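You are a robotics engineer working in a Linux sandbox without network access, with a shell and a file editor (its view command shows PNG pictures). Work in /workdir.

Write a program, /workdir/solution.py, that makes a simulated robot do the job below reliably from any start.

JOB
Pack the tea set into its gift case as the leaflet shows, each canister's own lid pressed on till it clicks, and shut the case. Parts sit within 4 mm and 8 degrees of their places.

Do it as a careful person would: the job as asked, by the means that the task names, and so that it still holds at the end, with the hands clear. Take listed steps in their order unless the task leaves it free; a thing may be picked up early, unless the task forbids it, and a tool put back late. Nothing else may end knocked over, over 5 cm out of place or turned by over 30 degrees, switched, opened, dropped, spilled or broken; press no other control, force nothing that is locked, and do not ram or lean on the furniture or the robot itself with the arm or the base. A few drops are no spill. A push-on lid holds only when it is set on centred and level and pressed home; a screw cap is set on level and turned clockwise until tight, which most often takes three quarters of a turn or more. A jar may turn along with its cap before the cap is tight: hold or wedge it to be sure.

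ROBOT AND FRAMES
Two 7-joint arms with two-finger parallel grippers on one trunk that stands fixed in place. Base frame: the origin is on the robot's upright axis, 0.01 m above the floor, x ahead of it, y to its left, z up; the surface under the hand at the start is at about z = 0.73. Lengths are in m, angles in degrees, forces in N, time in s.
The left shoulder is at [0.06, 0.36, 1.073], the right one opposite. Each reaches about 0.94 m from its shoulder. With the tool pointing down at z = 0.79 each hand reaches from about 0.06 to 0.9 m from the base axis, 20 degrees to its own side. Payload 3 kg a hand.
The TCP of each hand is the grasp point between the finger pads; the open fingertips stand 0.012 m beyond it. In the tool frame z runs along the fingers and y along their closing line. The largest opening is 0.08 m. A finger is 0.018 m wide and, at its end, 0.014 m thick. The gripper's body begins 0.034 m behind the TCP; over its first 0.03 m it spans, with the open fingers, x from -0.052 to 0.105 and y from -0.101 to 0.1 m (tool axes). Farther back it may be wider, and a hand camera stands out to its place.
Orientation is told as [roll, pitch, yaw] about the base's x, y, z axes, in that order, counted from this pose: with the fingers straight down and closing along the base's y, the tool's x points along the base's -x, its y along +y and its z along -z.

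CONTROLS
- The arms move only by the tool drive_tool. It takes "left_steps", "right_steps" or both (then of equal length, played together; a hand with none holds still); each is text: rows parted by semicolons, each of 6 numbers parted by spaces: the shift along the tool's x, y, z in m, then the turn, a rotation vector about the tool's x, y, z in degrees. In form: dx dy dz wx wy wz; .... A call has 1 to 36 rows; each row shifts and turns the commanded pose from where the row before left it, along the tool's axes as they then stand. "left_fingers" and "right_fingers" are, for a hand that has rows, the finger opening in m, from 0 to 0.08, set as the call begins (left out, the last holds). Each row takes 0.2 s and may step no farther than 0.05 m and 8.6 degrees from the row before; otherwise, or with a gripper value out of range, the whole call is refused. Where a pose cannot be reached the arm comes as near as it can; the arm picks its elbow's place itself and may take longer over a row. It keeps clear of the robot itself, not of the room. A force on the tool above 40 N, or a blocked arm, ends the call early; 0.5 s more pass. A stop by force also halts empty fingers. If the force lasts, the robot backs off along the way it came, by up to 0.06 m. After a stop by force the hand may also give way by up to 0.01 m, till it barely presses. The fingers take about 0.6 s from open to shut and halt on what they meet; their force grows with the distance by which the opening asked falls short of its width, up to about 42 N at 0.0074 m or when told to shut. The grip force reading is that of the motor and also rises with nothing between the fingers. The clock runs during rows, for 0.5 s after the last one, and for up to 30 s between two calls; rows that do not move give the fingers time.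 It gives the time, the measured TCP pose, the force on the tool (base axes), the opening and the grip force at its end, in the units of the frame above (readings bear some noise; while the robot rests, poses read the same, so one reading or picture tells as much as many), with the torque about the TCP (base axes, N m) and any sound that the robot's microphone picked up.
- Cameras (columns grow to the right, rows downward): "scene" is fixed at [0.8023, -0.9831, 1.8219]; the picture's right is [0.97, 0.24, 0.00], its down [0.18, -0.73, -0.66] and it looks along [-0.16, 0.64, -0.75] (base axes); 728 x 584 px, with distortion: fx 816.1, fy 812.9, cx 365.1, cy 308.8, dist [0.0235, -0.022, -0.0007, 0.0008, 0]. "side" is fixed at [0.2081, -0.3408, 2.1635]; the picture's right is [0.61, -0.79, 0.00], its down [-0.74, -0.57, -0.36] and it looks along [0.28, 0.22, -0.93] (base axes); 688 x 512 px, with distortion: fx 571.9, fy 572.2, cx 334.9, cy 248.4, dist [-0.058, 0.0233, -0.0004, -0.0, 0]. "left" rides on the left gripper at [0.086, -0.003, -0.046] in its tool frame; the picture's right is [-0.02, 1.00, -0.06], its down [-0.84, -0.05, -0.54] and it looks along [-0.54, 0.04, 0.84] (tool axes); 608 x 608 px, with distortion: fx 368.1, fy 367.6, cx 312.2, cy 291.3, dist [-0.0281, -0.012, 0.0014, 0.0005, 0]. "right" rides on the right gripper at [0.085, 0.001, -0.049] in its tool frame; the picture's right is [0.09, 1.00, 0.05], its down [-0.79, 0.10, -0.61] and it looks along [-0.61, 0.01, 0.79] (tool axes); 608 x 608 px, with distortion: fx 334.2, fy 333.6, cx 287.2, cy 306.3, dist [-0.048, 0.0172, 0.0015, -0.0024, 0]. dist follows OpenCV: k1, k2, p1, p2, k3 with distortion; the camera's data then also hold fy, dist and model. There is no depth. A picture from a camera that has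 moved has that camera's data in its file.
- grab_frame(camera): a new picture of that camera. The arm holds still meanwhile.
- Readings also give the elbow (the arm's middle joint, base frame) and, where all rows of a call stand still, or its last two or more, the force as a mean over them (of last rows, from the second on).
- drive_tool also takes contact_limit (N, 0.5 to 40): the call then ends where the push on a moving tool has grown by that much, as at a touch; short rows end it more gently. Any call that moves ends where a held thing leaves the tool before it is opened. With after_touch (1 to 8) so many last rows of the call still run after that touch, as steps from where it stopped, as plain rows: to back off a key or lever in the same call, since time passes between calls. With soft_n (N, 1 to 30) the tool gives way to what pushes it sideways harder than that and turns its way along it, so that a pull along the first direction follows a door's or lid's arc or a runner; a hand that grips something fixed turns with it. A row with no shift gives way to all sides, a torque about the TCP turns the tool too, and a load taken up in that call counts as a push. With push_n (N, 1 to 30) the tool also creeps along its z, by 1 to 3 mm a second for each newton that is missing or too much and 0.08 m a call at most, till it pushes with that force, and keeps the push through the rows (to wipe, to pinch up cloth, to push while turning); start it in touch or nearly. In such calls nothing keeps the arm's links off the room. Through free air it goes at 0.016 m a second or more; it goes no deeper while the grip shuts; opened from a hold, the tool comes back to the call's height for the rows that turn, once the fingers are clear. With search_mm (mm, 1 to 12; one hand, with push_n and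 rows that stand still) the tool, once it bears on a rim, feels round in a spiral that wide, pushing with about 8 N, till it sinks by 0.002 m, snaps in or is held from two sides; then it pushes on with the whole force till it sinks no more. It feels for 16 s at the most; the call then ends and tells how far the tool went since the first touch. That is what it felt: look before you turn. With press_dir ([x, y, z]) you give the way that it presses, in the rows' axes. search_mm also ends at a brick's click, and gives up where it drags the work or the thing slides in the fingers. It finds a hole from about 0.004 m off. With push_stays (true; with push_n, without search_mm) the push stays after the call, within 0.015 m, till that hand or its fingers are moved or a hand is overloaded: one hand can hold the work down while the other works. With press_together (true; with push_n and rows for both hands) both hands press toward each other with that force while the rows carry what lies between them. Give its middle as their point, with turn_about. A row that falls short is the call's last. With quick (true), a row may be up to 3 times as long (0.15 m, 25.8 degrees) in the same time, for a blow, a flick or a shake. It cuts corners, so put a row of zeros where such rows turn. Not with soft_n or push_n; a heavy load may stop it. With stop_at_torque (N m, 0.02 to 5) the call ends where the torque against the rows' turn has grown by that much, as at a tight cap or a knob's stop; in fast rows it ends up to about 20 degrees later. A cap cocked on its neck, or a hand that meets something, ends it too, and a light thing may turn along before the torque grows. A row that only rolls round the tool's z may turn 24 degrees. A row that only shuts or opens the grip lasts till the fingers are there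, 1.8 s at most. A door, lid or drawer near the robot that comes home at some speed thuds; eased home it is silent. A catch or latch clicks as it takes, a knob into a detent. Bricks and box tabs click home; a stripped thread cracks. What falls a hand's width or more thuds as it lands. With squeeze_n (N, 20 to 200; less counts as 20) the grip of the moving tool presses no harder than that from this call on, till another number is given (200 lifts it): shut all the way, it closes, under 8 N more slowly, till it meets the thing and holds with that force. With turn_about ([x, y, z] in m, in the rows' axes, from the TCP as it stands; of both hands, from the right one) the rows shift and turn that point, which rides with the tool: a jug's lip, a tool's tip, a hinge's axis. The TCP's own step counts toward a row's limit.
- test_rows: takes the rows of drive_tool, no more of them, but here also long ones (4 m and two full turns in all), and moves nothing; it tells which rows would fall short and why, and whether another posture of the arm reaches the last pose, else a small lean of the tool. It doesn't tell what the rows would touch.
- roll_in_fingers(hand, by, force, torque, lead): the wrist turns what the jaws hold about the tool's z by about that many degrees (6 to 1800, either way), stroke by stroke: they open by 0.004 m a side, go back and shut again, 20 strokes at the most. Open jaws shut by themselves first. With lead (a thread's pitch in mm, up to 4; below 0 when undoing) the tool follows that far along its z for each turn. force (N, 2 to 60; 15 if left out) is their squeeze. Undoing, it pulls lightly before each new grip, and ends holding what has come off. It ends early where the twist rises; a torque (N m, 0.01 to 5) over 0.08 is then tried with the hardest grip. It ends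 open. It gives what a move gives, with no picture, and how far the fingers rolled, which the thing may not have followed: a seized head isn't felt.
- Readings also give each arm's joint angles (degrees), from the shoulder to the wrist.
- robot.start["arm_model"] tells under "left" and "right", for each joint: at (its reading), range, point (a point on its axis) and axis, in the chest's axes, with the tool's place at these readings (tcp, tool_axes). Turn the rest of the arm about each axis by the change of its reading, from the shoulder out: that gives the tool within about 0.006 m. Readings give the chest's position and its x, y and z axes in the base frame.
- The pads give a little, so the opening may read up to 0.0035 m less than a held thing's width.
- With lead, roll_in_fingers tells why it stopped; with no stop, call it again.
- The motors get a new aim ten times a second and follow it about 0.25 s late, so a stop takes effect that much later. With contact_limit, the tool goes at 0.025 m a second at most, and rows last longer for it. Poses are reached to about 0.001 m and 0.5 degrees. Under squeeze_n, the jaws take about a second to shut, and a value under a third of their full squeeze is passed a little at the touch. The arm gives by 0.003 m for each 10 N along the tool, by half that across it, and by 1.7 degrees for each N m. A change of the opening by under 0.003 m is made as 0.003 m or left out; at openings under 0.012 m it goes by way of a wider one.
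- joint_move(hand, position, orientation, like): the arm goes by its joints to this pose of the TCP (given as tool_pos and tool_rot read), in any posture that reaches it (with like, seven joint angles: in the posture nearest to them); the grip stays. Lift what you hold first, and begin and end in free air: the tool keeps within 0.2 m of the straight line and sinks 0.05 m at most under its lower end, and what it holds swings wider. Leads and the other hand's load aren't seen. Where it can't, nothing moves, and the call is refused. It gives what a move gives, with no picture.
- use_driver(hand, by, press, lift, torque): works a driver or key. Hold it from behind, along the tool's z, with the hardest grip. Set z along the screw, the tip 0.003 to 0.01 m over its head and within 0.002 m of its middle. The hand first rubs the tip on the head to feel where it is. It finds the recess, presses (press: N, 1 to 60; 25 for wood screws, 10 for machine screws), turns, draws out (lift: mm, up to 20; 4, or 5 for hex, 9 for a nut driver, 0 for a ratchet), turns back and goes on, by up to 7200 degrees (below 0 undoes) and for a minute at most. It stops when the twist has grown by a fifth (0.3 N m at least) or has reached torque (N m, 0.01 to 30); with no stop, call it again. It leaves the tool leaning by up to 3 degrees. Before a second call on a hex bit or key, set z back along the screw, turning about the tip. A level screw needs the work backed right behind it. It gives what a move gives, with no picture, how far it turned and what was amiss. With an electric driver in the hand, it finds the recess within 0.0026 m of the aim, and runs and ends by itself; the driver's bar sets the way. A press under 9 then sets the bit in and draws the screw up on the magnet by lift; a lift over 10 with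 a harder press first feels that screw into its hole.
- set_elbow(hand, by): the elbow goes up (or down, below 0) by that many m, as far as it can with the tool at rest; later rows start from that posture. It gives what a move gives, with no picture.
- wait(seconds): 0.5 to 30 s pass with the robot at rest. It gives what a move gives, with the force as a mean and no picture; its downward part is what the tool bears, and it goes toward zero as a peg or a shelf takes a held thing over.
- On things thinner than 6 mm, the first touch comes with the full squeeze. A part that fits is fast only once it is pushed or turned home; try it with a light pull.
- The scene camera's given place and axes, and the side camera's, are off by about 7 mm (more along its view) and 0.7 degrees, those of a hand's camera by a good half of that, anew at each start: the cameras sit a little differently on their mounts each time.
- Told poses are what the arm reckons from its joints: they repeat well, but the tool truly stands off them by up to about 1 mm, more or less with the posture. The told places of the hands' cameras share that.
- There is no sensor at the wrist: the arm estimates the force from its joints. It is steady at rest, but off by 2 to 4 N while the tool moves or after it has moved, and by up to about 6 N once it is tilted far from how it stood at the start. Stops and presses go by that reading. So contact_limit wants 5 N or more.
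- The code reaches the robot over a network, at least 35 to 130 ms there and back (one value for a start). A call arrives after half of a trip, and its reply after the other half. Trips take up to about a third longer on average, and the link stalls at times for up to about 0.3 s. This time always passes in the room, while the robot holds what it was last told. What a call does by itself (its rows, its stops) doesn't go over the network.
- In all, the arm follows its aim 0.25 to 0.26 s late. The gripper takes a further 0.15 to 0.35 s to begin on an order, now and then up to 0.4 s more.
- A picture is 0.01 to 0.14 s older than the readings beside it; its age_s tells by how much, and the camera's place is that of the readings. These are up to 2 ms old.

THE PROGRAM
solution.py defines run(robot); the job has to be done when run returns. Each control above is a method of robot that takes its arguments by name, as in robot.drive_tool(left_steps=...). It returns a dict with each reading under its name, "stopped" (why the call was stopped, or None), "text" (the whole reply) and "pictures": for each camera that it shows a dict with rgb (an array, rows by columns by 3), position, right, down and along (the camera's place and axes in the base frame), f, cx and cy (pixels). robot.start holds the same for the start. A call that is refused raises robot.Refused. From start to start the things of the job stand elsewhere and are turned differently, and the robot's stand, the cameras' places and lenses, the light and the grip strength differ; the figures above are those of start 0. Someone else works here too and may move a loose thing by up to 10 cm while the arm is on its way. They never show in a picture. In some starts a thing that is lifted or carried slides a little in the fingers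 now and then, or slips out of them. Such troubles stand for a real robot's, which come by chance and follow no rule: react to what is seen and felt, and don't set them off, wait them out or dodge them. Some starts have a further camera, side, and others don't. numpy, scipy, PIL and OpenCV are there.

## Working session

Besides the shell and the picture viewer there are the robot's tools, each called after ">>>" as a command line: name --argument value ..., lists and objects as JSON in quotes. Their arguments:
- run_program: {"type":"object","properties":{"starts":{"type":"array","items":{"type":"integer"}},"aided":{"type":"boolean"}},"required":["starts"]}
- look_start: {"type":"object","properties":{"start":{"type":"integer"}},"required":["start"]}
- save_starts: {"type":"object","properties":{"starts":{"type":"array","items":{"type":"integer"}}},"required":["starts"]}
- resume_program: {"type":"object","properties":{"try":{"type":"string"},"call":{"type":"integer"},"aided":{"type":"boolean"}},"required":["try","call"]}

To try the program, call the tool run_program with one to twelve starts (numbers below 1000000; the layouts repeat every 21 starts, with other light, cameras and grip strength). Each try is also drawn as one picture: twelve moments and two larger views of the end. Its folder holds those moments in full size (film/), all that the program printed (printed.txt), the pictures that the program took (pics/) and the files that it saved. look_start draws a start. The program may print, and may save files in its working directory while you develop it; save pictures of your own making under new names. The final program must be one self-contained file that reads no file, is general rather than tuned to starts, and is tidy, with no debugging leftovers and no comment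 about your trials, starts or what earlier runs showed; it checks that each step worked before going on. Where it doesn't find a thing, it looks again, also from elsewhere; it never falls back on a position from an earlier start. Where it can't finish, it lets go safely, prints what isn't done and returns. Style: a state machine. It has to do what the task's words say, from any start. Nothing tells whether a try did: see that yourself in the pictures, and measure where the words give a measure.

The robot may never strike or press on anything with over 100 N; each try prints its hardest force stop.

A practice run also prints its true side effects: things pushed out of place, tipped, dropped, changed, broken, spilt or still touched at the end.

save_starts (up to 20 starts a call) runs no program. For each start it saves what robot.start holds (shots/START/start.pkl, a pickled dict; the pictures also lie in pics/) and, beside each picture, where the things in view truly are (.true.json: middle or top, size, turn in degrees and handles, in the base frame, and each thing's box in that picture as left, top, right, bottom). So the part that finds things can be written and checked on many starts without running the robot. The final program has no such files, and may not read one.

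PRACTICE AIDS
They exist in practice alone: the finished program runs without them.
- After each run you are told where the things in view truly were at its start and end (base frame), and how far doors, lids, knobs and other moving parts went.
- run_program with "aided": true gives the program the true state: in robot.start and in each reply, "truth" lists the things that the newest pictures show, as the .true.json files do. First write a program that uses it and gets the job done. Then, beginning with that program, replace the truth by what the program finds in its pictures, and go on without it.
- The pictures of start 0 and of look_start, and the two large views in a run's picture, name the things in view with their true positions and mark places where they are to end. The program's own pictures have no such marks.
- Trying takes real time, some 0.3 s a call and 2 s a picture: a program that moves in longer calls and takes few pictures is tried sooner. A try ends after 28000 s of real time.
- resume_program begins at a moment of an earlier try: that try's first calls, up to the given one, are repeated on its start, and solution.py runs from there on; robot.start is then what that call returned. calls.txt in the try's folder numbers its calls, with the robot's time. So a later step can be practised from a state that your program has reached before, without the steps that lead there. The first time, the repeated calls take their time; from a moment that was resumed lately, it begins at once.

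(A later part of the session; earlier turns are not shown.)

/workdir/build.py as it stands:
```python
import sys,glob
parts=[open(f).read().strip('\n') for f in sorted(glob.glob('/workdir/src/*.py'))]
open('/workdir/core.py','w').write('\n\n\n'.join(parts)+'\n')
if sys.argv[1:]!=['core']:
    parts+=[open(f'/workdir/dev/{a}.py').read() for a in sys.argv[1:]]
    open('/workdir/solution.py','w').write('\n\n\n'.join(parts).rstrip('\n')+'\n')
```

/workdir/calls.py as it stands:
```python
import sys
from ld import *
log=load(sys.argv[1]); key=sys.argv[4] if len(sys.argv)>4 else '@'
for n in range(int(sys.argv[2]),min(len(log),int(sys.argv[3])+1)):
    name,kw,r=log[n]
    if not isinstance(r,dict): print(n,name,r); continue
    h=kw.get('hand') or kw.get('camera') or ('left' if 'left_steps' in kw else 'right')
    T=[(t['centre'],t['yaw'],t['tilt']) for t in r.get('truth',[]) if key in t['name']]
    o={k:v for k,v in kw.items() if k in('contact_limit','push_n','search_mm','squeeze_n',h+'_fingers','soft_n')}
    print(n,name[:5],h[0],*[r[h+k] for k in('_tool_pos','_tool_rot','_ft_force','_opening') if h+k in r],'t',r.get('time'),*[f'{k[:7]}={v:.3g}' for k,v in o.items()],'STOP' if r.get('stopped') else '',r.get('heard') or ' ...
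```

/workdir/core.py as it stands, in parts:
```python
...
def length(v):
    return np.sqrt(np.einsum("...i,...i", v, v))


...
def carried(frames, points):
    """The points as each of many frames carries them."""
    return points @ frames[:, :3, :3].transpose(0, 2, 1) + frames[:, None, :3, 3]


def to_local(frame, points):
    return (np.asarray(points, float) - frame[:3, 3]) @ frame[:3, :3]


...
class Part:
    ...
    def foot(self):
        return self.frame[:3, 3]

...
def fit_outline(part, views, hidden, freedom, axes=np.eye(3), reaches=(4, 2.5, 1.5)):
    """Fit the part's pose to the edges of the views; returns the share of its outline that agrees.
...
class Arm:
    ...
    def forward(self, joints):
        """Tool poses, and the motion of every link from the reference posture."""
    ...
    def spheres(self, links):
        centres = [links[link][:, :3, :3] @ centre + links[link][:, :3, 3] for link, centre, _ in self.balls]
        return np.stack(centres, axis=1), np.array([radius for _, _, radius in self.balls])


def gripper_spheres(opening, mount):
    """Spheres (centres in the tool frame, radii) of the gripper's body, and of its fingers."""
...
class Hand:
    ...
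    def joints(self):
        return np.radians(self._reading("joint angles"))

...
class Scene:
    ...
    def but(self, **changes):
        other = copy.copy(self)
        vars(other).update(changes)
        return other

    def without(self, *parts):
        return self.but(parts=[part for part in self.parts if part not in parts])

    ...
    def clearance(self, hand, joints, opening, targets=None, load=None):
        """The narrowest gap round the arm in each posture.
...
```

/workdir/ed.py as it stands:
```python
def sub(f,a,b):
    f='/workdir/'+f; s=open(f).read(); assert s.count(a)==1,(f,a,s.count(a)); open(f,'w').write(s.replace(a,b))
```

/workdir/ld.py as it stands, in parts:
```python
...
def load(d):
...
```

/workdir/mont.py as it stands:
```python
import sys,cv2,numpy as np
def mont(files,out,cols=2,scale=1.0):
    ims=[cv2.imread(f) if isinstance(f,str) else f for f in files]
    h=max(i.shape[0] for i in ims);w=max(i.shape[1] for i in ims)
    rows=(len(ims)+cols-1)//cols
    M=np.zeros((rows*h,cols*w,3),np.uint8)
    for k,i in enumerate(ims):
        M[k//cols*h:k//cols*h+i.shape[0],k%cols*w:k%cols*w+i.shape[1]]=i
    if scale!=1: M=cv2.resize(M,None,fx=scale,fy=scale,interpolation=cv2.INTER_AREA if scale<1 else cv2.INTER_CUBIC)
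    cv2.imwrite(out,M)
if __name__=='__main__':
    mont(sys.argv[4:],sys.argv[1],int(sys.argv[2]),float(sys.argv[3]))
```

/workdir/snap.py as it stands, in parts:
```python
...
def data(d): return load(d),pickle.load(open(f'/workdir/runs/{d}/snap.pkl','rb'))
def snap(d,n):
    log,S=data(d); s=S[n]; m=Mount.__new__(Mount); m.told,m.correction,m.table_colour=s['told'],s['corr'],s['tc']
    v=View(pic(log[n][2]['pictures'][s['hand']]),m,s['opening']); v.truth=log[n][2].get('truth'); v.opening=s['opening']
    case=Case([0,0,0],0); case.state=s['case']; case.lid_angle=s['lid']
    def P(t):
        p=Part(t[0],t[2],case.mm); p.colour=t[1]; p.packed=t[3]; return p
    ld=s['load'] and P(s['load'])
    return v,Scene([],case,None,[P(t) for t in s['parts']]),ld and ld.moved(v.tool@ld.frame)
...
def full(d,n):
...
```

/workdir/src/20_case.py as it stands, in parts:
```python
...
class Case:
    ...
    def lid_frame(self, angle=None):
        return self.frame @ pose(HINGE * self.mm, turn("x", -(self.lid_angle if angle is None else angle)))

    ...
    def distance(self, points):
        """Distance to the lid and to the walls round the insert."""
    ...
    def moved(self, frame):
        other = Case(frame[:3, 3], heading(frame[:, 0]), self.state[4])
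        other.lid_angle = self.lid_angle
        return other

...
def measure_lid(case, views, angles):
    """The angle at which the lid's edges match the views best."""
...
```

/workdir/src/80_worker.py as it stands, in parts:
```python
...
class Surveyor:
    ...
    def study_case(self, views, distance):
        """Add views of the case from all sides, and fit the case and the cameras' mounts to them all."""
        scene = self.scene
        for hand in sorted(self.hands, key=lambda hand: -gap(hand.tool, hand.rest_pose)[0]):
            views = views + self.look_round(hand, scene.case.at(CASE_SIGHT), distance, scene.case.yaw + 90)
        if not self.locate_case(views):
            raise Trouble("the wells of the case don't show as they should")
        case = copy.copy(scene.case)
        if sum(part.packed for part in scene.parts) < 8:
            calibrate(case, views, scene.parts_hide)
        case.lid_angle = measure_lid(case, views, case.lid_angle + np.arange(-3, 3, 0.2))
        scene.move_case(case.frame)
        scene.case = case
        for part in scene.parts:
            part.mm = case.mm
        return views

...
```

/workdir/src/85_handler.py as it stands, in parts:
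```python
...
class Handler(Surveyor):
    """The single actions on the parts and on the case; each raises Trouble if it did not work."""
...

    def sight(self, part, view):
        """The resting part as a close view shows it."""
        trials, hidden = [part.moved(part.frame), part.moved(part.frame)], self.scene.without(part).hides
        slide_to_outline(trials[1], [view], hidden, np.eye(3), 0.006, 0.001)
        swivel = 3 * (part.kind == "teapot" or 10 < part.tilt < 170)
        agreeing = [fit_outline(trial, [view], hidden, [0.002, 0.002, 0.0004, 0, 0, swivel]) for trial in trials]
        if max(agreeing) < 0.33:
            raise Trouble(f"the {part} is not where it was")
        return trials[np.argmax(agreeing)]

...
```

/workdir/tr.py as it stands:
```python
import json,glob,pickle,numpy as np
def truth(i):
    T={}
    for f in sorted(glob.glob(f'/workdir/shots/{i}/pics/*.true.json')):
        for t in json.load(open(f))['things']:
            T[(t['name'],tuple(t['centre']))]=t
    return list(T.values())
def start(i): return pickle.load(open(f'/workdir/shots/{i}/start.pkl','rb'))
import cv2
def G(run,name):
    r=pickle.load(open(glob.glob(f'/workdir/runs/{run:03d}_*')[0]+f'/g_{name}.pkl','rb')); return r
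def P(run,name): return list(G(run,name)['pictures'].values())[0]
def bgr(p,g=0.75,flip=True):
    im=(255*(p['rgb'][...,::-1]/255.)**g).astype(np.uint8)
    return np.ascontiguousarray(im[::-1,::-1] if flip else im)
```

```bash
cd /workdir && python3 calls.py 022_start53 504 513 | cut -c1-260; cat src/70_plan.py
```

```text
504 grab_ l t None  
505 drive l [0.655, 0.4816, 0.8261] [0.0, -12.0, -117.3] [2.2, -0.2, 1.5] 0.0433 t 901.1 contact=7 STOP 
506 drive l [0.6541, 0.4814, 0.8261] [0.0, -12.0, -117.3] [2.4, -0.2, 1.0] 0.0503 t 902.4 left_fi=0.0506  
507 drive l [0.6565, 0.4834, 0.9111] [-0.1, -11.7, -117.1] [3.0, -3.4, -0.9] 0.0503 t 904.0  
508 drive l [0.6516, 0.4755, 0.8553] [0.0, -12.4, -117.8] [1.6, 0.4, 1.1] 0.0 t 905.6 left_fi=0  
509 drive l [0.6521, 0.4757, 0.839] [0.0, -12.4, -117.8] [1.7, -0.6, 1.4] 0.0 t 907.8 contact=7 STOP 
510 drive l [0.6526, 0.4761, 0.8372] [0.2, -11.4, -117.6] [-4.8, -1.3, 26.3] 0.0 t 910.0 push_n=26  snap
511 drive l [0.6506, 0.4748, 0.8427] [-0.2, -12.6, -117.5] [1.2, -0.7, -0.7] 0.0 t 910.9  
512 drive l [0.6562, 0.4842, 0.9111] [-0.1, -12.5, -117.5] [2.1, 0.4, 0.1] 0.0505 t 912.1 left_fi=0.0506  
513 joint l [0.7775, 0.3105, 0.8831] [-6.4, -3.3, -68.0] [1.2, 0.0, -0.5] 0.0505 t 914.6  
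# ---------------------------------------------------------------- planning grips

# For each kind: the height above its foot that the fingertips come down to, and its width there.
GRIPS = {"teapot": (20, 66), "clay lid": (14, 13), "beaker": (33, 53), "strainer": (19, 56),
         "cup": (26, 48), "canister": (29, 44), "lid": (3, 44)}
# The heights at which a part is gripped when it has fallen over.
WAISTS = {"teapot": [22], "clay lid": [8], "beaker": [36, 18], "strainer": [22.5, 19],
          "cup": [28, 17], "canister": [36, 20], "lid": [8, 2]}
FALLEN = 30
YAWS = np.arange(0, 360, 10)
PITCHES = np.array([0, 12, -12, 24, -24, 34, 43, 50, 57])
PAD_HALF, PAD_MIDDLE = 9 * MM, 3 * MM


class Stance:
    """How a hand comes at a piece of work: its poses from the work outward, and its posture at the last."""

    def __init__(self, hand, poses, joints, cost, opening):
        self.hand, self.poses, self.joints, self.cost, self.opening = hand, list(poses), joints, cost, opening


def cheapest(stances):
    return min((stance for stance in stances if np.isfinite(stance.cost)), key=lambda s: s.cost, default=None)


def pads_at(point, yaw, pitch):
    """The tool pose that has the middle of the pads at the point."""
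    tool = tool_pose(point, yaw, pitch)
    return shifted(tool, -PAD_MIDDLE * tool[:3, 2])


def tip_height(tools):
    """The height of the lowest edge of the fingertips."""
    return (tools[..., 2, 3] + (PAD_MIDDLE + PAD_HALF) * tools[..., 2, 2] - PAD_HALF * np.abs(tools[..., 2, 0])
            - 0.04 * np.abs(tools[..., 2, 1]))


def width(part):
    """The part's width where it is gripped."""
    if part.tilt > FALLEN:
        return 2 * part.shape.radius_at(np.mean(WAISTS[part.kind])) * part.mm
    return GRIPS[part.kind][1] * part.mm


def grip_poses(part, pitches, yaws=YAWS):
    """Tool poses that grip a standing part, by pitch and then by yaw."""
    leans = np.radians(np.abs(pitches))
    heights = GRIPS[part.kind][0] * part.mm + PAD_HALF * (np.cos(leans) + np.sin(leans))
    grips = np.array([pads_at(UP * height, 0, pitch) for height, pitch in zip(heights, pitches)])
    return (turned_about_axis(part.frame, yaws) @ grips[:, None]).reshape(-1, 4, 4)


def turned_about_axis(frame, yaws=YAWS):
    return np.array([frame @ pose(axes=axes) for axes in turn("z", yaws[:, None])])


def trace(arm, ways):
    """Postures along each of many ways of poses, and which of the ways the arm can follow."""
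    postures = np.zeros(ways.shape[:2] + (7,))
    able = (length(ways[..., :3, 3] - 0.2 * ways[..., :3, 2] - arm.shoulder) < 0.82).all(axis=1)
    for k in range(ways.shape[1]):
        if able.any():
            postures[able, k], able[able.copy()] = (arm.solve(ways[able, k], postures[able, k - 1]) if k
                                                    else arm.natural(ways[able, 0]))
    return postures, able


def effort(arm, postures, tools, gaps):
    """A cost for working in these postures; infinite where the hand has no room."""
    slack = arm.slack(postures.reshape(-1, 7)).reshape(postures.shape[:2]).min(axis=1)
    lean = np.degrees(np.arccos(np.clip(-tools[:, 2, 2], -1, 1)))
    shun = sum(3 * np.exp(-2 * (((tools - tool) * (1, 1, 1, 10)) ** 2).sum(axis=(1, 2))) for tool in arm.shunned)
    return np.where(gaps > 0.001, 0.025 * lean + 2 * np.exp(-gaps / 0.005) + np.exp(-slack / 8) + shun
                    + length(tools[:, :3, 3] - arm.shoulder) + 0.05 * np.abs(postures[:, 0, [2, 4, 6]]).sum(axis=1),
                    np.inf)


def stances(scene, hand, poses, opening, targets=(), from_above=False):
    """A stance for each tool pose at which the fingers, so far open, are to take or leave a part."""
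    rise, back = (0.07, 0.015) if from_above or scene.case.under(poses[0, :3, 3]) else (0.015, 0.065)
    ways = np.stack([shifted(poses, UP * up - away * poses[:, :3, 2]) for up, away in (
        (0, 0), (rise / 2, 0), (rise, 0), (rise, back / 2), (rise, back))], axis=1)
    opening = min(0.08, opening)
    postures, able = trace(hand.arm, ways)
    gaps = np.where(able, 1.0, 0.0)
    for k in (0, 4, 2, 1 if rise > back else 3):
        left = gaps > 0.001
        if left.any():
            gaps[left] = np.minimum(gaps[left], scene.clearance(hand, postures[left, k], opening, targets))
    costs = effort(hand.arm, postures, poses, np.maximum(gaps, 0))
    return [Stance(hand, way[::2], joints[-1], cost, opening) for way, joints, cost in zip(ways, postures, costs)]


PICK_PLAY, RELEASE_PLAY = 0.014, 0.006


def plan_pick(scene, part):
    """The best way to take the part from where it is; None if there is none."""
    for manner in [righting_grips] if part.tilt > FALLEN else [plain_grips, long_reaches]:
        best = cheapest(stance for hand in scene.hands for stance in manner(scene.without(part), hand, part))
        if best:
            return best
    return None


def plain_grips(scene, hand, part, pitches=PITCHES, play=PICK_PLAY):
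    return stances(scene, hand, grip_poses(part, pitches), width(part) + play, [part])


def upright_pitch(axis):
    """The pitch of the tool at which a held part with this axis in the tool's frame is upright."""
    return np.degrees(np.arctan2(axis[0], -axis[2]))


def righting_grips(scene, hand, part):
    """Stances for a fallen part; they cost less the nearer to upright the hand can turn it afterwards."""
    axis = part.frame[:3, 2]
    yaws, rolls = (YAWS, [0]) if part.tilt > 170 else (heading(axis) + np.array([0, 180]), [0, 0.25, -0.25])
    poses = []
    for waist, yaw, pitch, roll in itertools.product(WAISTS[part.kind], yaws, [-27, *PITCHES], rolls):
        tool = pose(part.at(UP * waist), spin(roll * axis)) @ pads_at(4 * MM * UP, yaw, pitch)
        lift = max(0.0, min(part.lowest, scene.ground(part.middle)) + 1.5 * MM - tip_height(tool))
        if lift < 3 * MM:
            poses.append(shifted(tool, lift * UP))
    for stance in stances(scene, hand, np.array(poses), width(part) + PICK_PLAY, [part]) if poses else ():
        pitch = upright_pitch(axis @ stance.poses[0][:3, :3])
        stance.cost += 0.1 * max(0, pitch - 60, -34 - pitch)
        yield stance


def long_reaches(scene, hand, part):
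    """Stances for a part far out: the hand lies flat and stands to one side, so that a finger draws it in."""
    outward = (part.foot - hand.arm.shoulder) @ part.frame[:3, :3]
    if 0.78 < length(outward[:2]) < 0.96:
        poses = grip_poses(part, np.array([50, 57, 63, 69]), heading(-outward) + np.arange(-50, 51, 2.5))
        poses = shifted(poses, UP * min(6, 0.2 * (part.shape.height - GRIPS[part.kind][0])) * MM)
        for aside in np.array([-1, -0.7, 0, 0.7, 1]) * min(0.02, 0.037 - width(part) / 2):
            for from_above in (False, True):
                for stance in stances(scene, hand, poses @ pose((0, aside, 0)), 0.08, [part], from_above):
                    stance.cost += 1 + 50 * abs(aside)
                    yield stance


def blockers(scene, part):
    """The loose parts that have to go before a hand can get at this one; none if that wouldn't help."""
    near = [other for other in scene.parts if not other.packed and 0 < length(other.foot - part.foot) < 0.25]
    if not plan_pick(scene.without(*near), part):
        return []
    for other in sorted(near, key=lambda other: -length(other.foot - part.foot)):
        fewer = [each for each in near if each is not other]
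        if plan_pick(scene.without(*fewer), part):
            near = fewer
    return near


def plan_transfer(scene, part, seated):
    """The best way to take the part such that the same grip can seat it; None if there is none."""
    found = []
    for hand in scene.hands if part.tilt < 1 else ():
        picks = np.reshape(plain_grips(scene.without(part), hand, part, PITCHES[:5]), (-1, len(YAWS)))
        rows = [k for k, row in enumerate(picks) if cheapest(row)]
        if rows:
            puts = plain_grips(scene.without(part), hand, seated, PITCHES[rows], RELEASE_PLAY)
            costs = np.reshape([put.cost for put in puts], (len(rows), -1))
            if part.kind != "teapot":
                costs[:] = costs.min(axis=1, keepdims=True)
            for pick, cost in zip(picks[rows].ravel(), costs.ravel()):
                pick.cost += cost
                found.append(pick)
    return cheapest(found)


def plan_insertion(scene, hand, seated):
    """The best way to bring the part that the hand holds to its seat; None if there is none."""
    frames = seated.frame[None] if seated.kind == "teapot" else turned_about_axis(seated.frame)
    return cheapest(stances(scene, hand, frames @ np.linalg.inv(hand.load.frame), hand.load_width + RELEASE_PLAY))


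def plan_set_down(scene, hand, spot):
    """The best way to put the held part on the table, as near to upright as can be; None if there is none."""
    wanted = upright_pitch(hand.load.frame[:3, 2])
    for pitch in dict.fromkeys(np.clip(wanted, 34 - limit, limit) for limit in (70, 66, 63, 60, 57, 53, 46)):
        tool = tool_pose((0, 0, 0), 0, pitch)
        part = hand.load.moved(tool @ hand.load.frame)
        tool = shifted(tool, -np.append(part.middle[:2], min(part.lowest, tip_height(tool) - 1.5 * MM)))
        best = cheapest(stances(scene, hand, turned_about_axis(pose(spot)) @ tool, hand.load_width + PICK_PLAY))
        if best:
            return best
    return None


def spare_spots(scene, hand, track, shunned):
    """Roomy places on the table for what the hand holds, off the case's track, the best first."""
    spots = flat_grid(*WORK_AREA, 0.015, scene.case.table).reshape(-1, 3)
    reach = length((spots - hand.arm.shoulder)[:, :2])
    spots = spots[(scene.room.inset(spots) > 0.07) & (reach > 0.33) & (reach < 0.76) & (spots[:, 0] > 0.28)]
    cases = [scene.case.moved(frame) for frame in (scene.case.frame, *track)]
    on_its_side = abs(upright_pitch(hand.load.frame[:3, 2]) - 20) > 60
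    span = (hand.load.shape.span + 15 * on_its_side) * hand.load.mm
    to_case = np.min([np.minimum(case.base_distance(spots), case.distance(spots + 0.05 * UP)) for case in cases], axis=0)
    to_lid = np.min([case.distance(spots + z * UP) for case in (cases[0], cases[-1]) for z in (0.1, 0.2, 0.28)], axis=0)
    to_room, to_any = scene.room.distance(spots), scene.distance(spots + 0.01 * UP)
    shoulders = np.array([length((spots - each.arm.shoulder)[:, :2]) for each in scene.hands])
    costs = (8 * np.maximum(0, 0.16 - to_lid) + 4 * np.maximum(0, 0.15 - to_room)
             + 12 * np.maximum(0, span + 0.06 - to_any) + 0.5 * length(spots - hand.tool[:3, 3])
             + np.clip(shoulders.max(axis=0) - 0.72, 0, 0.1) * 2)
    costs[(to_case < span + 0.035) | (to_any < span + 0.022) | (shoulders.min(axis=0) < 0.3)] = np.inf
    for part in shunned:
        costs += 10 * np.maximum(0, 0.2 - length(spots - part.foot))
    while np.isfinite(costs.min(initial=np.inf)):
        spot = spots[costs.argmin()]
        costs[length(spots - spot) < 0.05] = np.inf
        yield spot


# ---------------------------------------------------------------- planning for the case

# The leaflet's steps; in each, the kinds of part, their wells, and the height of their foot above the floor there.
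LEAFLET = [[("beaker", [1], 0), ("teapot", [0], 0)], [("strainer", [1], 36), ("clay lid", [0], 41)],
           [("cup", [2, 3, 4, 5, 6, 7], 0)], [("canister", [8, 9, 10], 0)], [("lid", [8, 9, 10], 47.5)]]
# Where the case can be pinched, between two wells or a well and the outside: x, y, the hand's yaw, the wells.
PINCHES = [(*WELLS[[a, b], :2].mean(axis=0), heading(WELLS[a] - WELLS[b]) + 90, {a, b})
           for a, b in [(2, 3), (3, 4), (5, 6), (6, 7), (2, 5), (3, 6), (4, 7), (8, 9), (9, 10)]]
PINCHES += [(140, WELLS[well, 1], 90, {well}) for well in (8, 9, 10)]
TAB_GRIP = np.array([0, -244.5, 19.5])
PINCH_OPENING, TAB_OPENING = 0.04, 0.072


class Seat:
    """A place in the case, and the part that has been put there."""

    def __init__(self, step, kind, well, height, below):
        self.step, self.kind, self.well, self.below = step, kind, well, below
        self.spot = np.array([*WELLS[well, :2], height - WELL_DEPTH])
        self.colour = None
        self.part = None
        self.checked = False

    def ideal(self, case):
        """The part as it is to sit: in the middle of its well, or of the part below it."""
        part = Part(self.kind, case.frame @ pose(self.spot * case.mm), case.mm)
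        part.colour = self.colour
        if self.below and self.below.part:
            part.frame[:2, 3] = self.below.part.middle[:2]
        return part

    def holds(self, part, case):
        """Whether the part belongs here and is in place, well within the 4 mm and 8 degrees allowed."""
        ideal = self.ideal(case)
        turned = gap(part.frame, ideal.frame)[1] if self.kind == "teapot" else part.tilt
        off = part.crown - ideal.crown
        return (str(part) == str(ideal) and length(off[:2]) < 0.003 and -0.006 < off[2] < 0.003
                and turned < (15 if self.kind == "cup" else 6.5))  # a cup mirrors the foam: only its rim shows well

    def fill(self, part, case, crown):
        self.part, self.checked = part, False
        part.frame, part.packed = self.ideal(case).frame, True
        part.frame[:2, 3] = crown[:2]


def leaflet_seats():
    """The seats in the order in which they are filled."""
    seats = []
    for step, items in enumerate(LEAFLET):
        for kind, wells, height in items:
            seats += [Seat(step, kind, well, height, next((seat for seat in seats if seat.well == well), None))
                      for well in wells]
    return seats


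def can_fill(scene, seats, seat):
    """Whether a hand can fill the seat from above when all seats before it are filled."""
    packed = scene.but(parts=[other.ideal(scene.case) for other in seats[:seats.index(seat)]])
    part = seat.ideal(scene.case)
    return any(stance.cost < 2.6 for hand in sorted(scene.hands, key=lambda h: length(h.arm.shoulder - part.foot))
               for stance in plain_grips(packed, hand, part, PITCHES[:1], RELEASE_PLAY))


def plan_shutting(scene):
    """The best way to lower the lid by its tab.

    Its poses: clear of the shut lid, along the lid's arc from shut to open, and clear of the open lid.
    """
    case = scene.case
    angles = np.linspace(0.5, case.lid_angle, 13)
    tabs = [to_world(case.lid_frame(angle), TAB_GRIP * case.mm) for angle in angles]
    ways = np.array([[pads_at(tab, case.yaw + 90 * flip, -flip * lean)
                      for tab, lean in zip(tabs, np.linspace(last, first, len(tabs)))]
                     for flip in (1, -1) for last in (15, 30) for first in (0, 20, 40, -25)])
    ends = ways[:, [0, -1]]
    clear = shifted(ends, -0.04 * ends[..., :3, 2])
    ways = np.concatenate([clear[:, :1], ways, clear[:, 1:]], axis=1)
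    found = []
    for hand in scene.hands:
        postures, able = trace(hand.arm, ways)
        if able.any():
            gaps = []
            for k, angle in enumerate(np.pad(angles, 1, "edge")):
                lowered = case.moved(case.frame)
                lowered.lid_angle = angle
                gaps.append(scene.but(case=lowered).clearance(hand, postures[able, k], None))
            costs = effort(hand.arm, postures[able], ways[able, 0], np.maximum(0, np.min(gaps, axis=0)))
            costs += 0.025 * np.degrees(np.arccos(np.clip(-ways[able, -1, 2, 2], -1, 1)))
            found += [Stance(hand, *each, TAB_OPENING) for each in zip(ways[able], postures[able, -1], costs)]
    return cheapest(found)


def plan_drag(scene, seats, frames):
    """The best way to draw the case through these frames, with a finger in an empty well.

    Its poses: clear above the end, from the end back to the start, and clear above the start.
    """
    case, filled = scene.case, {seat.well for seat in seats if seat.part}
    grips = np.array([pads_at((x * case.mm, y * case.mm, (0.06 * pitch - 5) * MM), yaw + flip, pitch)
                      for x, y, yaw, wells in PINCHES if not filled & wells
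                      for flip in (0, 180) for pitch in (0, 20, 35)])
    ways = frames[None, ::-1] @ grips[:, None]
    ways = np.concatenate([shifted(ways[:, :1], 0.06 * UP), ways, shifted(ways[:, -1:], 0.06 * UP)], axis=1)
    found = []
    for hand in scene.hands:
        postures, able = trace(hand.arm, ways)
        gaps = np.where(able, 1.0, 0.0)
        for k, frame in enumerate([frames[-1], *frames[::-1], frames[0]]):
            left = gaps > 0.001
            if left.any():
                there = scene.with_case_at(frame)
                gaps[left] = np.minimum(gaps[left], there.clearance(hand, postures[left, k], PINCH_OPENING, []))
        costs = effort(hand.arm, postures, ways[:, 0], np.maximum(gaps, 0)) + 5 * length(grips[:, :2, 3])
        found += [Stance(hand, *each, PINCH_OPENING) for each in zip(ways, postures[:, -1], costs)]
    return cheapest(found)


def case_tracks(scene):
    """Ways along which the case can slide without meeting the room, as frames, with a cost for each."""
    case, room = scene.case, scene.room
    moves = np.array(list(itertools.product(np.arange(-0.36, 0.13, 0.04), np.arange(-0.28, 0.29, 0.04),
                                            range(-165, 181, 15), (0.0, 0.5))))
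    moves = moves[(moves[:, 3] == 0) | (moves[:, 2] != 0)]
    share, wait = np.linspace(0, 1, 13), moves[:, 3:]
    frames = np.tile(case.frame, (len(moves), len(share), 1, 1))
    frames[..., :2, 3] += np.minimum(1, share / (1 - wait))[..., None] * moves[:, None, :2]
    yaws = case.yaw + np.maximum(0, (share - wait) / (1 - wait)) * moves[:, 2:3]
    frames[..., :3, :3] = turn("z", yaws.reshape(-1, 1)).reshape(frames[..., :3, :3].shape)
    base = corners(*CASE_BOX)[1::2] * case.mm
    lid = to_local(case.frame, to_world(case.lid_frame(), corners(*LID_BOX)[1::2] * case.mm))
    outline = np.unique(np.vstack([np.linspace(a, b, 5) for face in (base, lid)
                                   for a, b in face[[(0, 1), (1, 3), (3, 2), (2, 0)], :]]).round(5), axis=0)
    points = carried(frames.reshape(-1, 4, 4), outline)
    gaps = np.minimum(room.distance(points), room.inset(points)).min(axis=1).reshape(len(moves), -1)
    free = (gaps > np.minimum(0.015, gaps[:, :1] - 0.003)).all(axis=1) & (gaps[:, -1] > 0.02)
    return frames[free], (4 * length(moves[:, :2]) + np.abs(moves[:, 2]) / 60 + 0.4 * moves[:, 3])[free]


def swept_parts(case, tracks, parts):
    """For each track, which of the parts the case would run into."""
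    feet = np.reshape([part.foot for part in parts], (-1, 3))
    local = (feet - tracks[..., None, :3, 3]) @ tracks[..., :3, :3] / case.mm
    gaps = box_distance(local[..., :2], CASE_BOX[0, :2], CASE_BOX[1, :2] + (0, 62))
    needed = np.minimum([part.shape.span + 10 for part in parts], gaps[:, :1] - 1)
    return (gaps < needed).any(axis=1)


def plan_case_move(scene, seats):
    """Where the case has to go so that all that is left can be reached.

    Returns its track and the parts to be cleared away first, or None if no move helps.
    """
    loose = [part for part in scene.parts if not part.packed]
    bare = scene.without(*loose)
    stuck = [part for part in loose if not plan_pick(bare, part)]
    away = bare.with_case_at(shifted(scene.case.frame, (5, 0, 0)))
    freeable = {part: stance.cost for part in stuck for stance in [plan_pick(away, part)] if stance}

    def within_reach(part):
        return lambda trial: any(stance and stance.cost < freeable[part] + 0.7 for stance in [plan_pick(trial, part)])

    needs = [within_reach(part) for part in freeable] + [plan_shutting]
    needs += [lambda trial, seat=seat: can_fill(trial, seats, seat) for seat in seats if not seat.part]

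    def serves(trial):
        for need in needs:
            if not need(trial):
                needs.insert(0, needs.pop(needs.index(need)))
                return False
        return True

    if serves(bare):
        return None
    tracks, costs = case_tracks(scene)
    swept = swept_parts(scene.case, tracks, loose)
    wells = carried(tracks[:, -1], WELLS * (1, 1, 0) * scene.case.mm)
    reach = np.min([length((wells - hand.arm.shoulder)[..., :2]) for hand in scene.hands], axis=0).max(axis=1)
    hopeful = (reach < 0.78) & ~swept[:, [part in stuck for part in loose]].any(axis=1)
    costs = costs + 0.6 * swept.sum(axis=1)
    trials = ((k, bare.with_case_at(tracks[k, -1])) for k in sorted(np.flatnonzero(hopeful), key=costs.item))
    for k, trial in itertools.islice((each for each in trials if serves(each[1])), 60):
        if plan_drag(scene.without(*set(loose) - set(stuck)), seats, tracks[k]):
            return tracks[k], [part for part, hit in zip(loose, swept[k])
                               if hit or not (part in stuck or plan_pick(trial, part))]
    return None
```

```bash
cd /workdir && cat > t7.py <<'E'
from ld import *
import sys
for d in sorted(glob.glob(f'/workdir/runs/{sys.argv[1]}*')):
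    d=d.split('/')[-1]; log=load(d); last=None; out=[]
    st={int(l.split()[0]):l.split()[2] for l in open(f'runs/{d}/out.txt') if ' == ' in l}
    for n,(name,kw,r) in enumerate(log):
        if isinstance(r,dict):
            T=[t for t in r.get('truth') or [] if 'case' in t['name'] and 'lid' not in t['name']]
            if T:
                c=np.array([*T[0]['centre'][:2],T[0]['yaw']*1e-3])
                if last is not None and 0.0015<np.abs(c-last[1]).max()<0.02: out.append(f"{last[0]}-{n} {st[max(k for k in st if k<n)]} {np.round((c-last[1])*1e3).astype(int)}")
                last=(n,c)
    print(d,out)
E
python3 t7.py 022; python3 t7.py 020; python3 t7.py 019;  python3 calls.py 022_start53 492 516 'gift case' | cut -c1-200
```

```text
022_start49 ['150-151 move_case [ 0  1 -2]']
022_start50 ['77-78 move_case [ -1   1 -12]']
022_start51 ['100-101 move_case [-10  13   4]', '454-455 pack [-1 -2  1]']
022_start52 ['118-119 move_case [-16   0  -1]']
022_start53 ['99-100 move_case [4 5 2]', '506-507 pack [0 2 0]']
022_start54 ['150-151 move_case [-17  20   9]']
020_start43 []
020_start44 []
020_start45 ['61-62 move_case [-3  4 -9]']
020_start46 ['79-80 move_case [ 3 -5 11]']
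020_start47 ['92-93 move_case [0 0 7]', '93-94 move_case [ 0  0 15]']
020_start48 ['76-77 move_case [-5  0  1]']
019_start0 ['80-81 move_case [-14   7   0]', '545-546 shut [-3  0 -1]']
019_start16 ['92-93 move_case [ 0  1 14]']
019_start17 ['110-111 move_case [-11  -8   0]', '549-550 shut [1 2 0]']
019_start18 ['114-115 move_case [-6 11  3]']
019_start19 ['105-106 move_case [-3 15  2]']
492 grab_ l t None   ([0.579, 0.37, 0.765], 22.0, 0)
493 joint l [0.7602, -0.0335, 0.8432] [0.2, -11.7, -29.9] [0.9, -0.9, 0.3] 0.0508 t 882.5   ([0.579, 0.37, 0.765], 22.0, 0)
494 grab_ l t None   ([0.579, 0.37, 0.765], 22.0, 0)
495 drive l [0.7699, -0.0381, 0.7878] [0.0, -12.1, -29.9] [1.7, -0.2, 0.5] 0.0589 t 885.8 contact=9 left_fi=0.0586   ([0.579, 0.37, 0.765], 22.0, 0)
496 grab_ l t None   ([0.579, 0.37, 0.765], 22.0, 0)
497 drive l [0.7715, -0.0389, 0.7656] [0.0, -12.1, -29.9] [2.1, 0.7, 0.1] 0.0589 t 887.5 contact=9 left_fi=0.0586   ([0.579, 0.37, 0.765], 22.0, 0)
498 drive l [0.7715, -0.0389, 0.7658] [0.0, -12.1, -29.9] [2.1, 0.7, 0.2] 0.0433 t 889.2 squeeze=30 left_fi=0   ([0.579, 0.37, 0.765], 22.0, 0)
499 drive l [0.7598, -0.0318, 0.8444] [0.0, -12.1, -29.9] [0.7, 0.8, -0.1] 0.0433 t 891.0   ([0.579, 0.37, 0.765], 22.0, 0)
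500 joint l [0.769, 0.2551, 0.8793] [-0.5, -5.0, -73.2] [1.7, -0.9, -0.2] 0.0433 t 893.3   ([0.579, 0.37, 0.765], 22.0, 0)
501 joint l [0.6556, 0.4804, 0.9086] [-0.5, -11.7, -117.2] [3.7, -4.3, -1.0] 0.0433 t 895.7   ([0.579, 0.371, 0.765], 23.0, 0)
502 grab_ l t None   ([0.579, 0.371, 0.765], 23.0, 0)
503 drive l [0.6541, 0.481, 0.8568] [0.0, -12.0, -117.3] [2.0, -0.3, 1.5] 0.0433 t 897.2   ([0.579, 0.372, 0.765], 23.0, 0)
504 grab_ l t None   ([0.579, 0.372, 0.765], 23.0, 0)
505 drive l [0.655, 0.4816, 0.8261] [0.0, -12.0, -117.3] [2.2, -0.2, 1.5] 0.0433 t 901.1 contact=7 STOP  ([0.579, 0.372, 0.765], 23.0, 0)
506 drive l [0.6541, 0.4814, 0.8261] [0.0, -12.0, -117.3] [2.4, -0.2, 1.0] 0.0503 t 902.4 left_fi=0.0506   ([0.579, 0.372, 0.765], 23.0, 0)
507 drive l [0.6565, 0.4834, 0.9111] [-0.1, -11.7, -117.1] [3.0, -3.4, -0.9] 0.0503 t 904.0   ([0.579, 0.374, 0.765], 23.0, 0)
508 drive l [0.6516, 0.4755, 0.8553] [0.0, -12.4, -117.8] [1.6, 0.4, 1.1] 0.0 t 905.6 left_fi=0   ([0.579, 0.374, 0.765], 23.0, 0)
509 drive l [0.6521, 0.4757, 0.839] [0.0, -12.4, -117.8] [1.7, -0.6, 1.4] 0.0 t 907.8 contact=7 STOP  ([0.579, 0.374, 0.765], 23.0, 0)
510 drive l [0.6526, 0.4761, 0.8372] [0.2, -11.4, -117.6] [-4.8, -1.3, 26.3] 0.0 t 910.0 push_n=26  snap ([0.579, 0.374, 0.765], 23.0, 0)
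511 drive l [0.6506, 0.4748, 0.8427] [-0.2, -12.6, -117.5] [1.2, -0.7, -0.7] 0.0 t 910.9   ([0.579, 0.374, 0.765], 23.0, 0)
512 drive l [0.6562, 0.4842, 0.9111] [-0.1, -12.5, -117.5] [2.1, 0.4, 0.1] 0.0505 t 912.1 left_fi=0.0506   ([0.579, 0.375, 0.765], 23.0, 0)
513 joint l [0.7775, 0.3105, 0.8831] [-6.4, -3.3, -68.0] [1.2, 0.0, -0.5] 0.0505 t 914.6   ([0.579, 0.375, 0.765], 23.0, 0)
514 joint l [0.7999, 0.081, 0.8429] [0.2, 0.1, -20.0] [2.3, 0.3, 0.1] 0.0505 t 917.0   ([0.579, 0.375, 0.765], 23.0, 0)
515 grab_ l t None   ([0.579, 0.375, 0.765], 23.0, 0)
516 drive l [0.7996, 0.0808, 0.7864] [0.2, 0.1, -20.1] [1.8, -0.8, 0.2] 0.0587 t 920.3 contact=9 left_fi=0.0586   ([0.579, 0.375, 0.765], 23.0, 0)
```

```bash
cd /workdir && cat src/50_arm.py; python3 calls.py 022_start51 448 458 'gift case' | cut -c1-200; ls runs/022_start53/film runs/022_start51/film; grep -E '^ ?(499|501|503|507|512) ' runs/022_start53/calls.txt | cut -c1-100
```

```text
# ---------------------------------------------------------------- the arms

class Arm:
    """Kinematics of one arm, for many joint vectors at once (radians)."""

    def __init__(self, model, chest):
        self.reference = np.radians(model["at"])
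        self.low, self.high = np.radians(model["range"]).T
        self.points = to_world(chest, model["point"])
        self.axes = unit(np.array(model["axis"]) @ chest[:3, :3].T)
        self.tool = chest @ pose(model["tcp"], Rotation.from_matrix(np.array(model["tool_axes"]).T).as_matrix())
        self.shoulder = self.points[0]
        self.cross = np.array([np.cross(np.eye(3), axis) for axis in self.axes])
        self.balls = self._link_balls()
        self.shunned = []  # tool poses that have led to trouble

    def _link_balls(self):
        """Spheres (link, centre, radius) that cover the arm from the upper arm to the wrist."""
        shoulder, upper, elbow, wrist = self.points[[1, 2, 3, 4]]
        inward = [axis * -np.sign(axis[1] * shoulder[1]) for axis in self.axes]
        fore = self.axes[4] * np.sign(self.axes[4] @ (wrist - elbow))
        back = -self.tool[:3, 2]
        balls = [(1, shoulder + t * (upper - shoulder), 0.065) for t in (0.3, 0.55, 0.8)]
        balls += [(2, elbow + t * inward[3], 0.06) for t in (-0.055, 0.0, 0.055)]
        balls += [(4, wrist - a * fore + b * inward[5], r) for a, b, r in (
            (0.32, 0, 0.06), (0.27, 0, 0.06), (0.22, 0.005, 0.06), (0.18, 0.045, 0.048), (0.14, 0.075, 0.036),
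            (0.105, 0.085, 0.034), (0.07, 0.09, 0.036), (0.035, 0.085, 0.044), (0, 0.08, 0.052), (0, 0.04, 0.052))]
        balls += [(5, wrist + t * inward[5], 0.05) for t in (-0.012, 0.015)]
        balls += [(5, self.tool[:3, 3] + h * back, 0.047) for h in (0.135, 0.165, 0.195, 0.225, 0.255)]
        return balls

    def forward(self, joints):
        """Tool poses, and the motion of every link from the reference posture."""
        links, frame = [], np.eye(4)
        for k, angle in enumerate((joints - self.reference).T):
            sin, cos = np.sin(angle)[:, None, None], np.cos(angle)[:, None, None]
            step = np.tile(np.eye(4), (len(joints), 1, 1))
            step[:, :3, :3] += sin * self.cross[k] + (1 - cos) * (self.cross[k] @ self.cross[k])
            step[:, :3, 3] = self.points[k] - step[:, :3, :3] @ self.points[k]
            frame = frame @ step
            links.append(frame)
        return frame @ self.tool, links

    def solve(self, targets, joints, rounds=12):
        """Joint angles for the target poses by least motion from those given, and which were reached."""
        joints = np.array(np.broadcast_to(joints, (len(targets), 7)))
        for remaining in range(rounds, -1, -1):
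            tools, links = self.forward(joints)
            error = np.hstack([targets[:, :3, 3] - tools[:, :3, 3],
                               0.3 * rotvec(targets[:, :3, :3] @ tools[:, :3, :3].transpose(0, 2, 1))])
            if remaining == 0 or np.abs(error).max() < 2e-4:
                break
            columns = []
            for k, link in enumerate(links):
                axis = link[:, :3, :3] @ self.axes[k]
                lever = tools[:, :3, 3] - link[:, :3, :3] @ self.points[k] - link[:, :3, 3]
                columns.append(np.hstack([np.cross(axis, lever), 0.3 * axis]))
            jacobian = np.stack(columns, axis=2)
            square = jacobian @ jacobian.transpose(0, 2, 1) + 2e-4 * np.eye(6)
            step = (jacobian.transpose(0, 2, 1) @ np.linalg.solve(square, error[..., None]))[..., 0]
            joints += step / np.maximum(1, np.abs(step).max(axis=1, keepdims=True) / 0.5)
        return joints, (length(error) < 1.5 * MM) & (self.slack(joints) > 0)

    def slack(self, joints):
        """Degrees left to a joint limit, a stretched or folded elbow, or a folded wrist."""
        to_limit = np.degrees(np.minimum(joints - self.low, self.high - joints).min(axis=1)) - 3
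        elbow, wrist = np.degrees(joints[:, [3, 5]]).T
        return np.min([to_limit, elbow - 34, 168 - elbow, wrist - 12], axis=0)

    def natural(self, targets):
        """Like solve, from a posture with the elbow up and the arm turned toward each target."""
        offset = targets[:, :3, 3] - 0.2 * targets[:, :3, 2] - self.shoulder
        bearing = np.arctan2(offset[:, 1], offset[:, 0])
        yaw = np.arctan2(-targets[:, 0, 1], targets[:, 1, 1])
        stretch = np.clip((length(offset[:, :2]) - 0.42) / 0.2, -1, 1.7)[:, None]
        joints = np.radians([0, -5, 0, 140, 0, 45, 0] + stretch * [0, 30, 0, -40, 0, 8, 0])
        joints[:, 0] = bearing * self.axes[0, 2]
        middle = (self.low[6] + self.high[6]) / 2
        joints[:, 6] = middle + np.radians(wrap(np.degrees((yaw - bearing) * self.axes[6, 2] - middle)))
        joints = self.solve(targets, joints)[0]
        joints[:, 6] = middle + np.radians(wrap(np.degrees(joints[:, 6] - middle)))
        return self.solve(targets, joints, 0)

    def spheres(self, links):
        centres = [links[link][:, :3, :3] @ centre + links[link][:, :3, 3] for link, centre, _ in self.balls]
        return np.stack(centres, axis=1), np.array([radius for _, _, radius in self.balls])


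def gripper_spheres(opening, mount):
    """Spheres (centres in the tool frame, radii) of the gripper's body, and of its fingers."""
    body = [(0, y, z, r) for z, r in ((-53, 20), (-80, 24)) for y in np.linspace(r - 103, 103 - r, 11)]
    body += [(0, y, -118, 31) for y in (-70, -35, 0, 35, 70)]
    body += [(x, y, -43, 9) for x in (-10, 10) for y in (-94, -78, -62, -46, 46, 62, 78, 94)]
    body += [(-41, y, z, 14) for y in (-8, 8) for z in (-55, -73)]
    lens = (mount.told[:3, 3] - 0.016 * mount.told[:3, 2]) / MM
    body += [(*lens, 22)] + [(*(lens + t * ((30, 0, -93) - lens)), 9) for t in (0.4, 0.6, 0.8)]
    fingers = [(x, side * (opening / 2 / MM + y), z, 7.5) for side in (1, -1) for x in (-3.5, 3.5)
               for y, z in ((8, 5.5), (8, -3), (13, -13), (19, -23), (19, -31)) if opening is not None]
    return [(table[:, :3], table[:, 3]) for table in (np.array(body) * MM, np.reshape(fingers, (-1, 4)) * MM)]
448 drive r [0.539, -0.2333, 0.7719] [-0.1, -0.2, 9.8] [-1.2, -1.5, 0.3] 0.0577 t 795.3 contact=9 right_f=0.0576   ([0.578, 0.147, 0.75], -163.0, 0)
449 grab_ r t None   ([0.578, 0.147, 0.75], -163.0, 0)
450 drive r [0.5391, -0.2332, 0.7503] [-0.1, -0.2, 9.8] [-0.6, -0.5, 0.2] 0.0577 t 797.1 contact=9 right_f=0.0576   ([0.578, 0.147, 0.75], -163.0, 0)
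451 drive r [0.5391, -0.2333, 0.7504] [-0.1, -0.2, 9.8] [-0.3, -0.5, 0.3] 0.0423 t 798.8 squeeze=30 right_f=0   ([0.578, 0.147, 0.75], -163.0, 0)
452 drive r [0.539, -0.2334, 0.8299] [-0.1, -0.2, 9.8] [1.7, -0.1, -1.0] 0.0423 t 800.7   ([0.578, 0.147, 0.75], -163.0, 0)
453 joint r [0.6167, -0.2141, 1.0196] [-0.1, -0.1, 9.8] [1.1, -0.7, -0.5] 0.0423 t 802.6   ([0.578, 0.147, 0.75], -163.0, 0)
454 joint r [0.4767, 0.1238, 1.082] [-0.1, -0.3, 46.9] [0.4, -0.6, -1.3] 0.0423 t 805.1   ([0.578, 0.147, 0.75], -163.0, 0)
455 joint r [0.4954, 0.0468, 0.892] [-0.6, 0.0, 47.3] [-1.1, 3.8, 0.5] 0.0423 t 806.5   ([0.577, 0.145, 0.75], -162.0, 0)
456 grab_ r t None   ([0.577, 0.145, 0.75], -162.0, 0)
457 drive r [0.4955, 0.0462, 0.8389] [-0.2, -0.3, 47.1] [0.3, -1.3, -0.9] 0.0423 t 809.1   ([0.577, 0.145, 0.75], -162.0, 0)
458 grab_ r t None   ([0.577, 0.145, 0.75], -162.0, 0)
runs/022_start51/film:
00_0s.png
01_40s.png
02_73s.png
03_143s.png
04_177s.png
05_251s.png
06_313s.png
07_444s.png
08_555s.png
09_765s.png
10_895s.png
11_1021s.png

runs/022_start53/film:
00_0s.png
01_36s.png
02_60s.png
03_150s.png
04_212s.png
05_294s.png
06_373s.png
07_513s.png
08_710s.png
09_928s.png
10_1030s.png
11_1202s.png
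499 891.0 s drive_tool
501 895.7 s joint_move
503 897.2 s drive_tool
507 904.0 s drive_tool
512 912.1 s drive_tool
```

```bash
cd /workdir && cat > t8.py <<'E'
from snap import *
np.set_printoptions(precision=1)
def rep(run,n):
    s=full(run,n); h=s.hand; tools,links=h.arm.forward(h.joints[None]); c=s.case
    (body,br),(f,fr)=gripper_spheres(h.opening,h.mount); a,ar=h.arm.spheres(links)
    C=np.vstack([a[0],carried(tools,body)[0]]); R=np.concatenate([ar,br]); d=c.distance(C)-R
    print(run,n,'lid',c.lid_angle,'scale',c.mm*1e3,'joints',np.degrees(h.joints),'clear',s.clearance(h,h.joints[None],h.opening)*1e3,'fk err',(tools[0]-h.tool)[:3,3]*1e3)
    for k in np.argsort(d)[:5]: print('  ',k,'arm' if k<len(ar) else 'body',round(d[k]*1e3,1),'tool',to_local(h.tool,C[k])*1e3,'r',R[k]*1e3,'lid',to_local(c.lid_frame(),C[k])/c.mm)
    print('  cam',h.mount.told[:3,3]*1e3,h.mount.told[:3,2]*10)
rep('022_start53',502); rep('022_start51',456)
E
python3 t8.py; grep -E ' lid [0-9]|LID' runs/022_start5[13]/out.txt | grep -v 'sight\|fit\|sits'
```

```text
022_start53 502 lid 105.70000000000002 scale 1.0143175464755652 joints [ -18.6   25.5    5.5  107.     7.5   55.8 -135.3] clear [10.3] fk err [0.2 0.8 0.9]
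   45 body 11.3 tool [   0.4  -70.4 -118.9] r 31.0 lid [  85.3 -238.   -40.9]
   34 body 12.1 tool [  0.4 -79.3 -80.9] r 24.0 lid [  73.6 -203.3  -29. ]
   70 body 21.9 tool [ 98.7  -5.  -63.1] r 22.0 lid [ 190.4 -168.2  -15.5]
   35 body 23.7 tool [  0.5 -63.5 -80.9] r 24.0 lid [  83.7 -200.   -40.4]
   23 body 31.7 tool [  0.4 -83.3 -53.9] r 20.0 lid [  66.8 -178.2  -22.3]
  cam [ 90.2  -5.2 -48.2] [-5.  -0.4  8.7]
022_start51 456 lid 104.0 scale 0.9898969606731962 joints [ 41.2  21.9   2.  117.3  -2.   40.9  -2.7] clear [4.2] fk err [-0.1 -0.3 -0.3]
   34 body 5.2 tool [  0.2 -79.2 -79.6] r 24.0 lid [  68.6 -208.2  -24.9]
   45 body 12.8 tool [   0.2  -70.2 -117.6] r 31.0 lid [  73.3 -243.4  -42.1]
   35 body 18.4 tool [  0.2 -63.4 -79.6] r 24.0 lid [  76.7 -204.7  -38.2]
   23 body 23.4 tool [  0.3 -83.2 -52.6] r 20.0 lid [  66.5 -182.7  -14.7]
   70 body 30.6 tool [ 97.   -5.8 -62.5] r 22.0 lid [ 190.3 -187.2  -34.6]
  cam [ 88.7  -6.2 -48.9] [-5.1 -0.3  8.6]
runs/022_start51/out.txt:31  lid 102.0
runs/022_start51/out.txt:51  lid 102.0
runs/022_start51/out.txt:122  lid 104.0
runs/022_start51/out.txt:130  ~SLID drive_tool beaker [ 6.9 -1.4 72.8] tilt 0 vs 0.29
runs/022_start51/out.txt:532  lid 102.4
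runs/022_start51/out.txt:571 LID 0.4
runs/022_start53/out.txt:32  lid 102.5
runs/022_start53/out.txt:52  lid 102.9
runs/022_start53/out.txt:128  lid 105.7
runs/022_start53/out.txt:300  ~SLID drive_tool white cup [-7.5  1.   3.4] tilt 0 vs 16.33
runs/022_start53/out.txt:301  ~SLID joint_move white cup [-8.2  0.6  3.7] tilt 16 vs 0.18
runs/022_start53/out.txt:302  ~SLID drive_tool white cup [-8.2  1.   2.9] tilt 16 vs 0.28
runs/022_start53/out.txt:303  ~SLID drive_tool white cup [-8.4  0.7  3. ] tilt 16 vs 0.18
runs/022_start53/out.txt:645  lid 102.4
runs/022_start53/out.txt:680 LID 0.0
```

```bash
cd /workdir && for d in runs/02[012]_*; do echo $(basename $d) $(grep -E '^[0-9]+  ?(lid|LID) [0-9]' $d/out.txt | awk '{print $3}'); done; ls runs/022_start53; head -c 1500 runs/022_start53/printed.txt
```

```text
020_start43 101.5 101.5 103.9 0.0
020_start44 101.5 101.5 102.5 0.0
020_start45 102.0 101.8 102.6 0.0
020_start46 102.0 102.0 102.2 0.0
020_start47 101.5 101.9 102.5 0.0
020_start48 101.0 101.2 102.6 0.0
021_start43
022_start49 102.0 102.2 105.0 102.1 0.0
022_start50 102.0 102.0 104.4 102.6 0.0
022_start51 102.0 102.0 104.0 102.4 0.4
022_start52 102.0 102.0 104.0 102.3 0.0
022_start53 102.5 102.9 105.7 102.4 0.0
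022_start54 102.0 102.0 103.6 102.1 0.4
calls.txt
film
film.png
log.pkl
out.txt
pics
printed.txt
snap.pkl
solution.pygrep: runs/021_start43/out.txt: No such file or directory
```

```bash
cd /workdir
python3 - <<'E'
from ed import sub
sub('src/80_worker.py',"""        case.lid_angle = measure_lid(case, views, case.lid_angle + np.arange(-3, 3, 0.2))
""","")
sub('src/85_handler.py','''    def sight(self, part, view):
        """The resting part as a close view shows it."""
        trials, hidden = [part.moved(part.frame), part.moved(part.frame)], self.scene.without(part).hides
''','''    def sight(self, part, view, held=()):
        """The resting part as a close view shows it."""
        trials = [part.moved(part.frame), part.moved(part.frame)]
        hidden = self.scene.but(parts=[*self.scene.without(part).parts, *held]).hides
''')
E
python3 build.py core; cat > t8.py <<'E'
from snap import *
import sys,collections
np.set_printoptions(precision=1)
R=collections.defaultdict(list)
for d in sorted(glob.glob('runs/02[02]_*')):
    d=d.split('/')[-1]; log,S=data(d)
    for n in S:
        if S[n]['fr']=='line_up' and S[n]['load'][0] in('lid','strainer','clay lid'):
            v,s,p=snap(d,n); H=Handler.__new__(Handler); H.scene=s
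            b=min((q for q in s.parts if q.packed),key=lambda q:length(q.foot[:2]-p.foot[:2]))
            t=min((t for t in v.truth if b.kind in t['name'] and 'lid' not in t['name']),key=lambda t:length(t['centre']-b.middle))
            a=b.moved(b.frame); f=fit_outline(a,[v],s.but(parts=[*s.without(b).parts,p]).hides,[.001,.001,.0003,0,0,0])
            try: c=H.sight(b,v,[p]); e=(c.middle-t['centre'])[:2]*1e3
            except Trouble: c=None; e=np.array([99,99])
            R[b.kind].append((f,length((a.middle-t['centre'])[:2])*1e3,length(e)))
            if c is None or length((c.middle-a.middle)[:2])>.0008: print(d,n,b,round(f,2),(a.middle-t['centre'])[:2]*1e3,e)
for k,r in R.items(): r=np.array(r); print(k,len(r),'fit',np.round(np.sort(r[:,0])[:4]*100),'old',np.median(r[:,1]).round(2),'new',np.median(r[:,2]).round(2))
E
time python3 t8.py
```

```text
022_start51 456 red canister 0.43 [0.7 2.5] [-0.3  0. ]
022_start51 458 red canister 0.43 [1.7 2.8] [ 0.1 -0.3]
022_start51 480 black canister 0.35 [0.4 4.1] [-0.1  0.3]
022_start51 482 black canister 0.27 [0.1 4. ] [ 0.1 -0.1]
022_start51 505 blue canister 0.46 [0.8 3.7] [-0.5  0.1]
022_start51 507 blue canister 0.45 [0.7 3.4] [-0.6 -0.1]
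022_start53 522 black canister 0.27 [ -0.3 -10. ] [-4.7 -3.5]
022_start53 524 black canister 0.19 [-0.4 -9.7] [-7.  -3.6]
beaker 24 fit [52. 62. 65. 67.] old 0.57 new 0.6
teapot 24 fit [44. 44. 48. 48.] old 0.62 new 0.64
canister 74 fit [19. 27. 27. 35.] old 0.74 new 0.68
real	0m13.305s
user	0m12.643s
sys	0m0.829s
```

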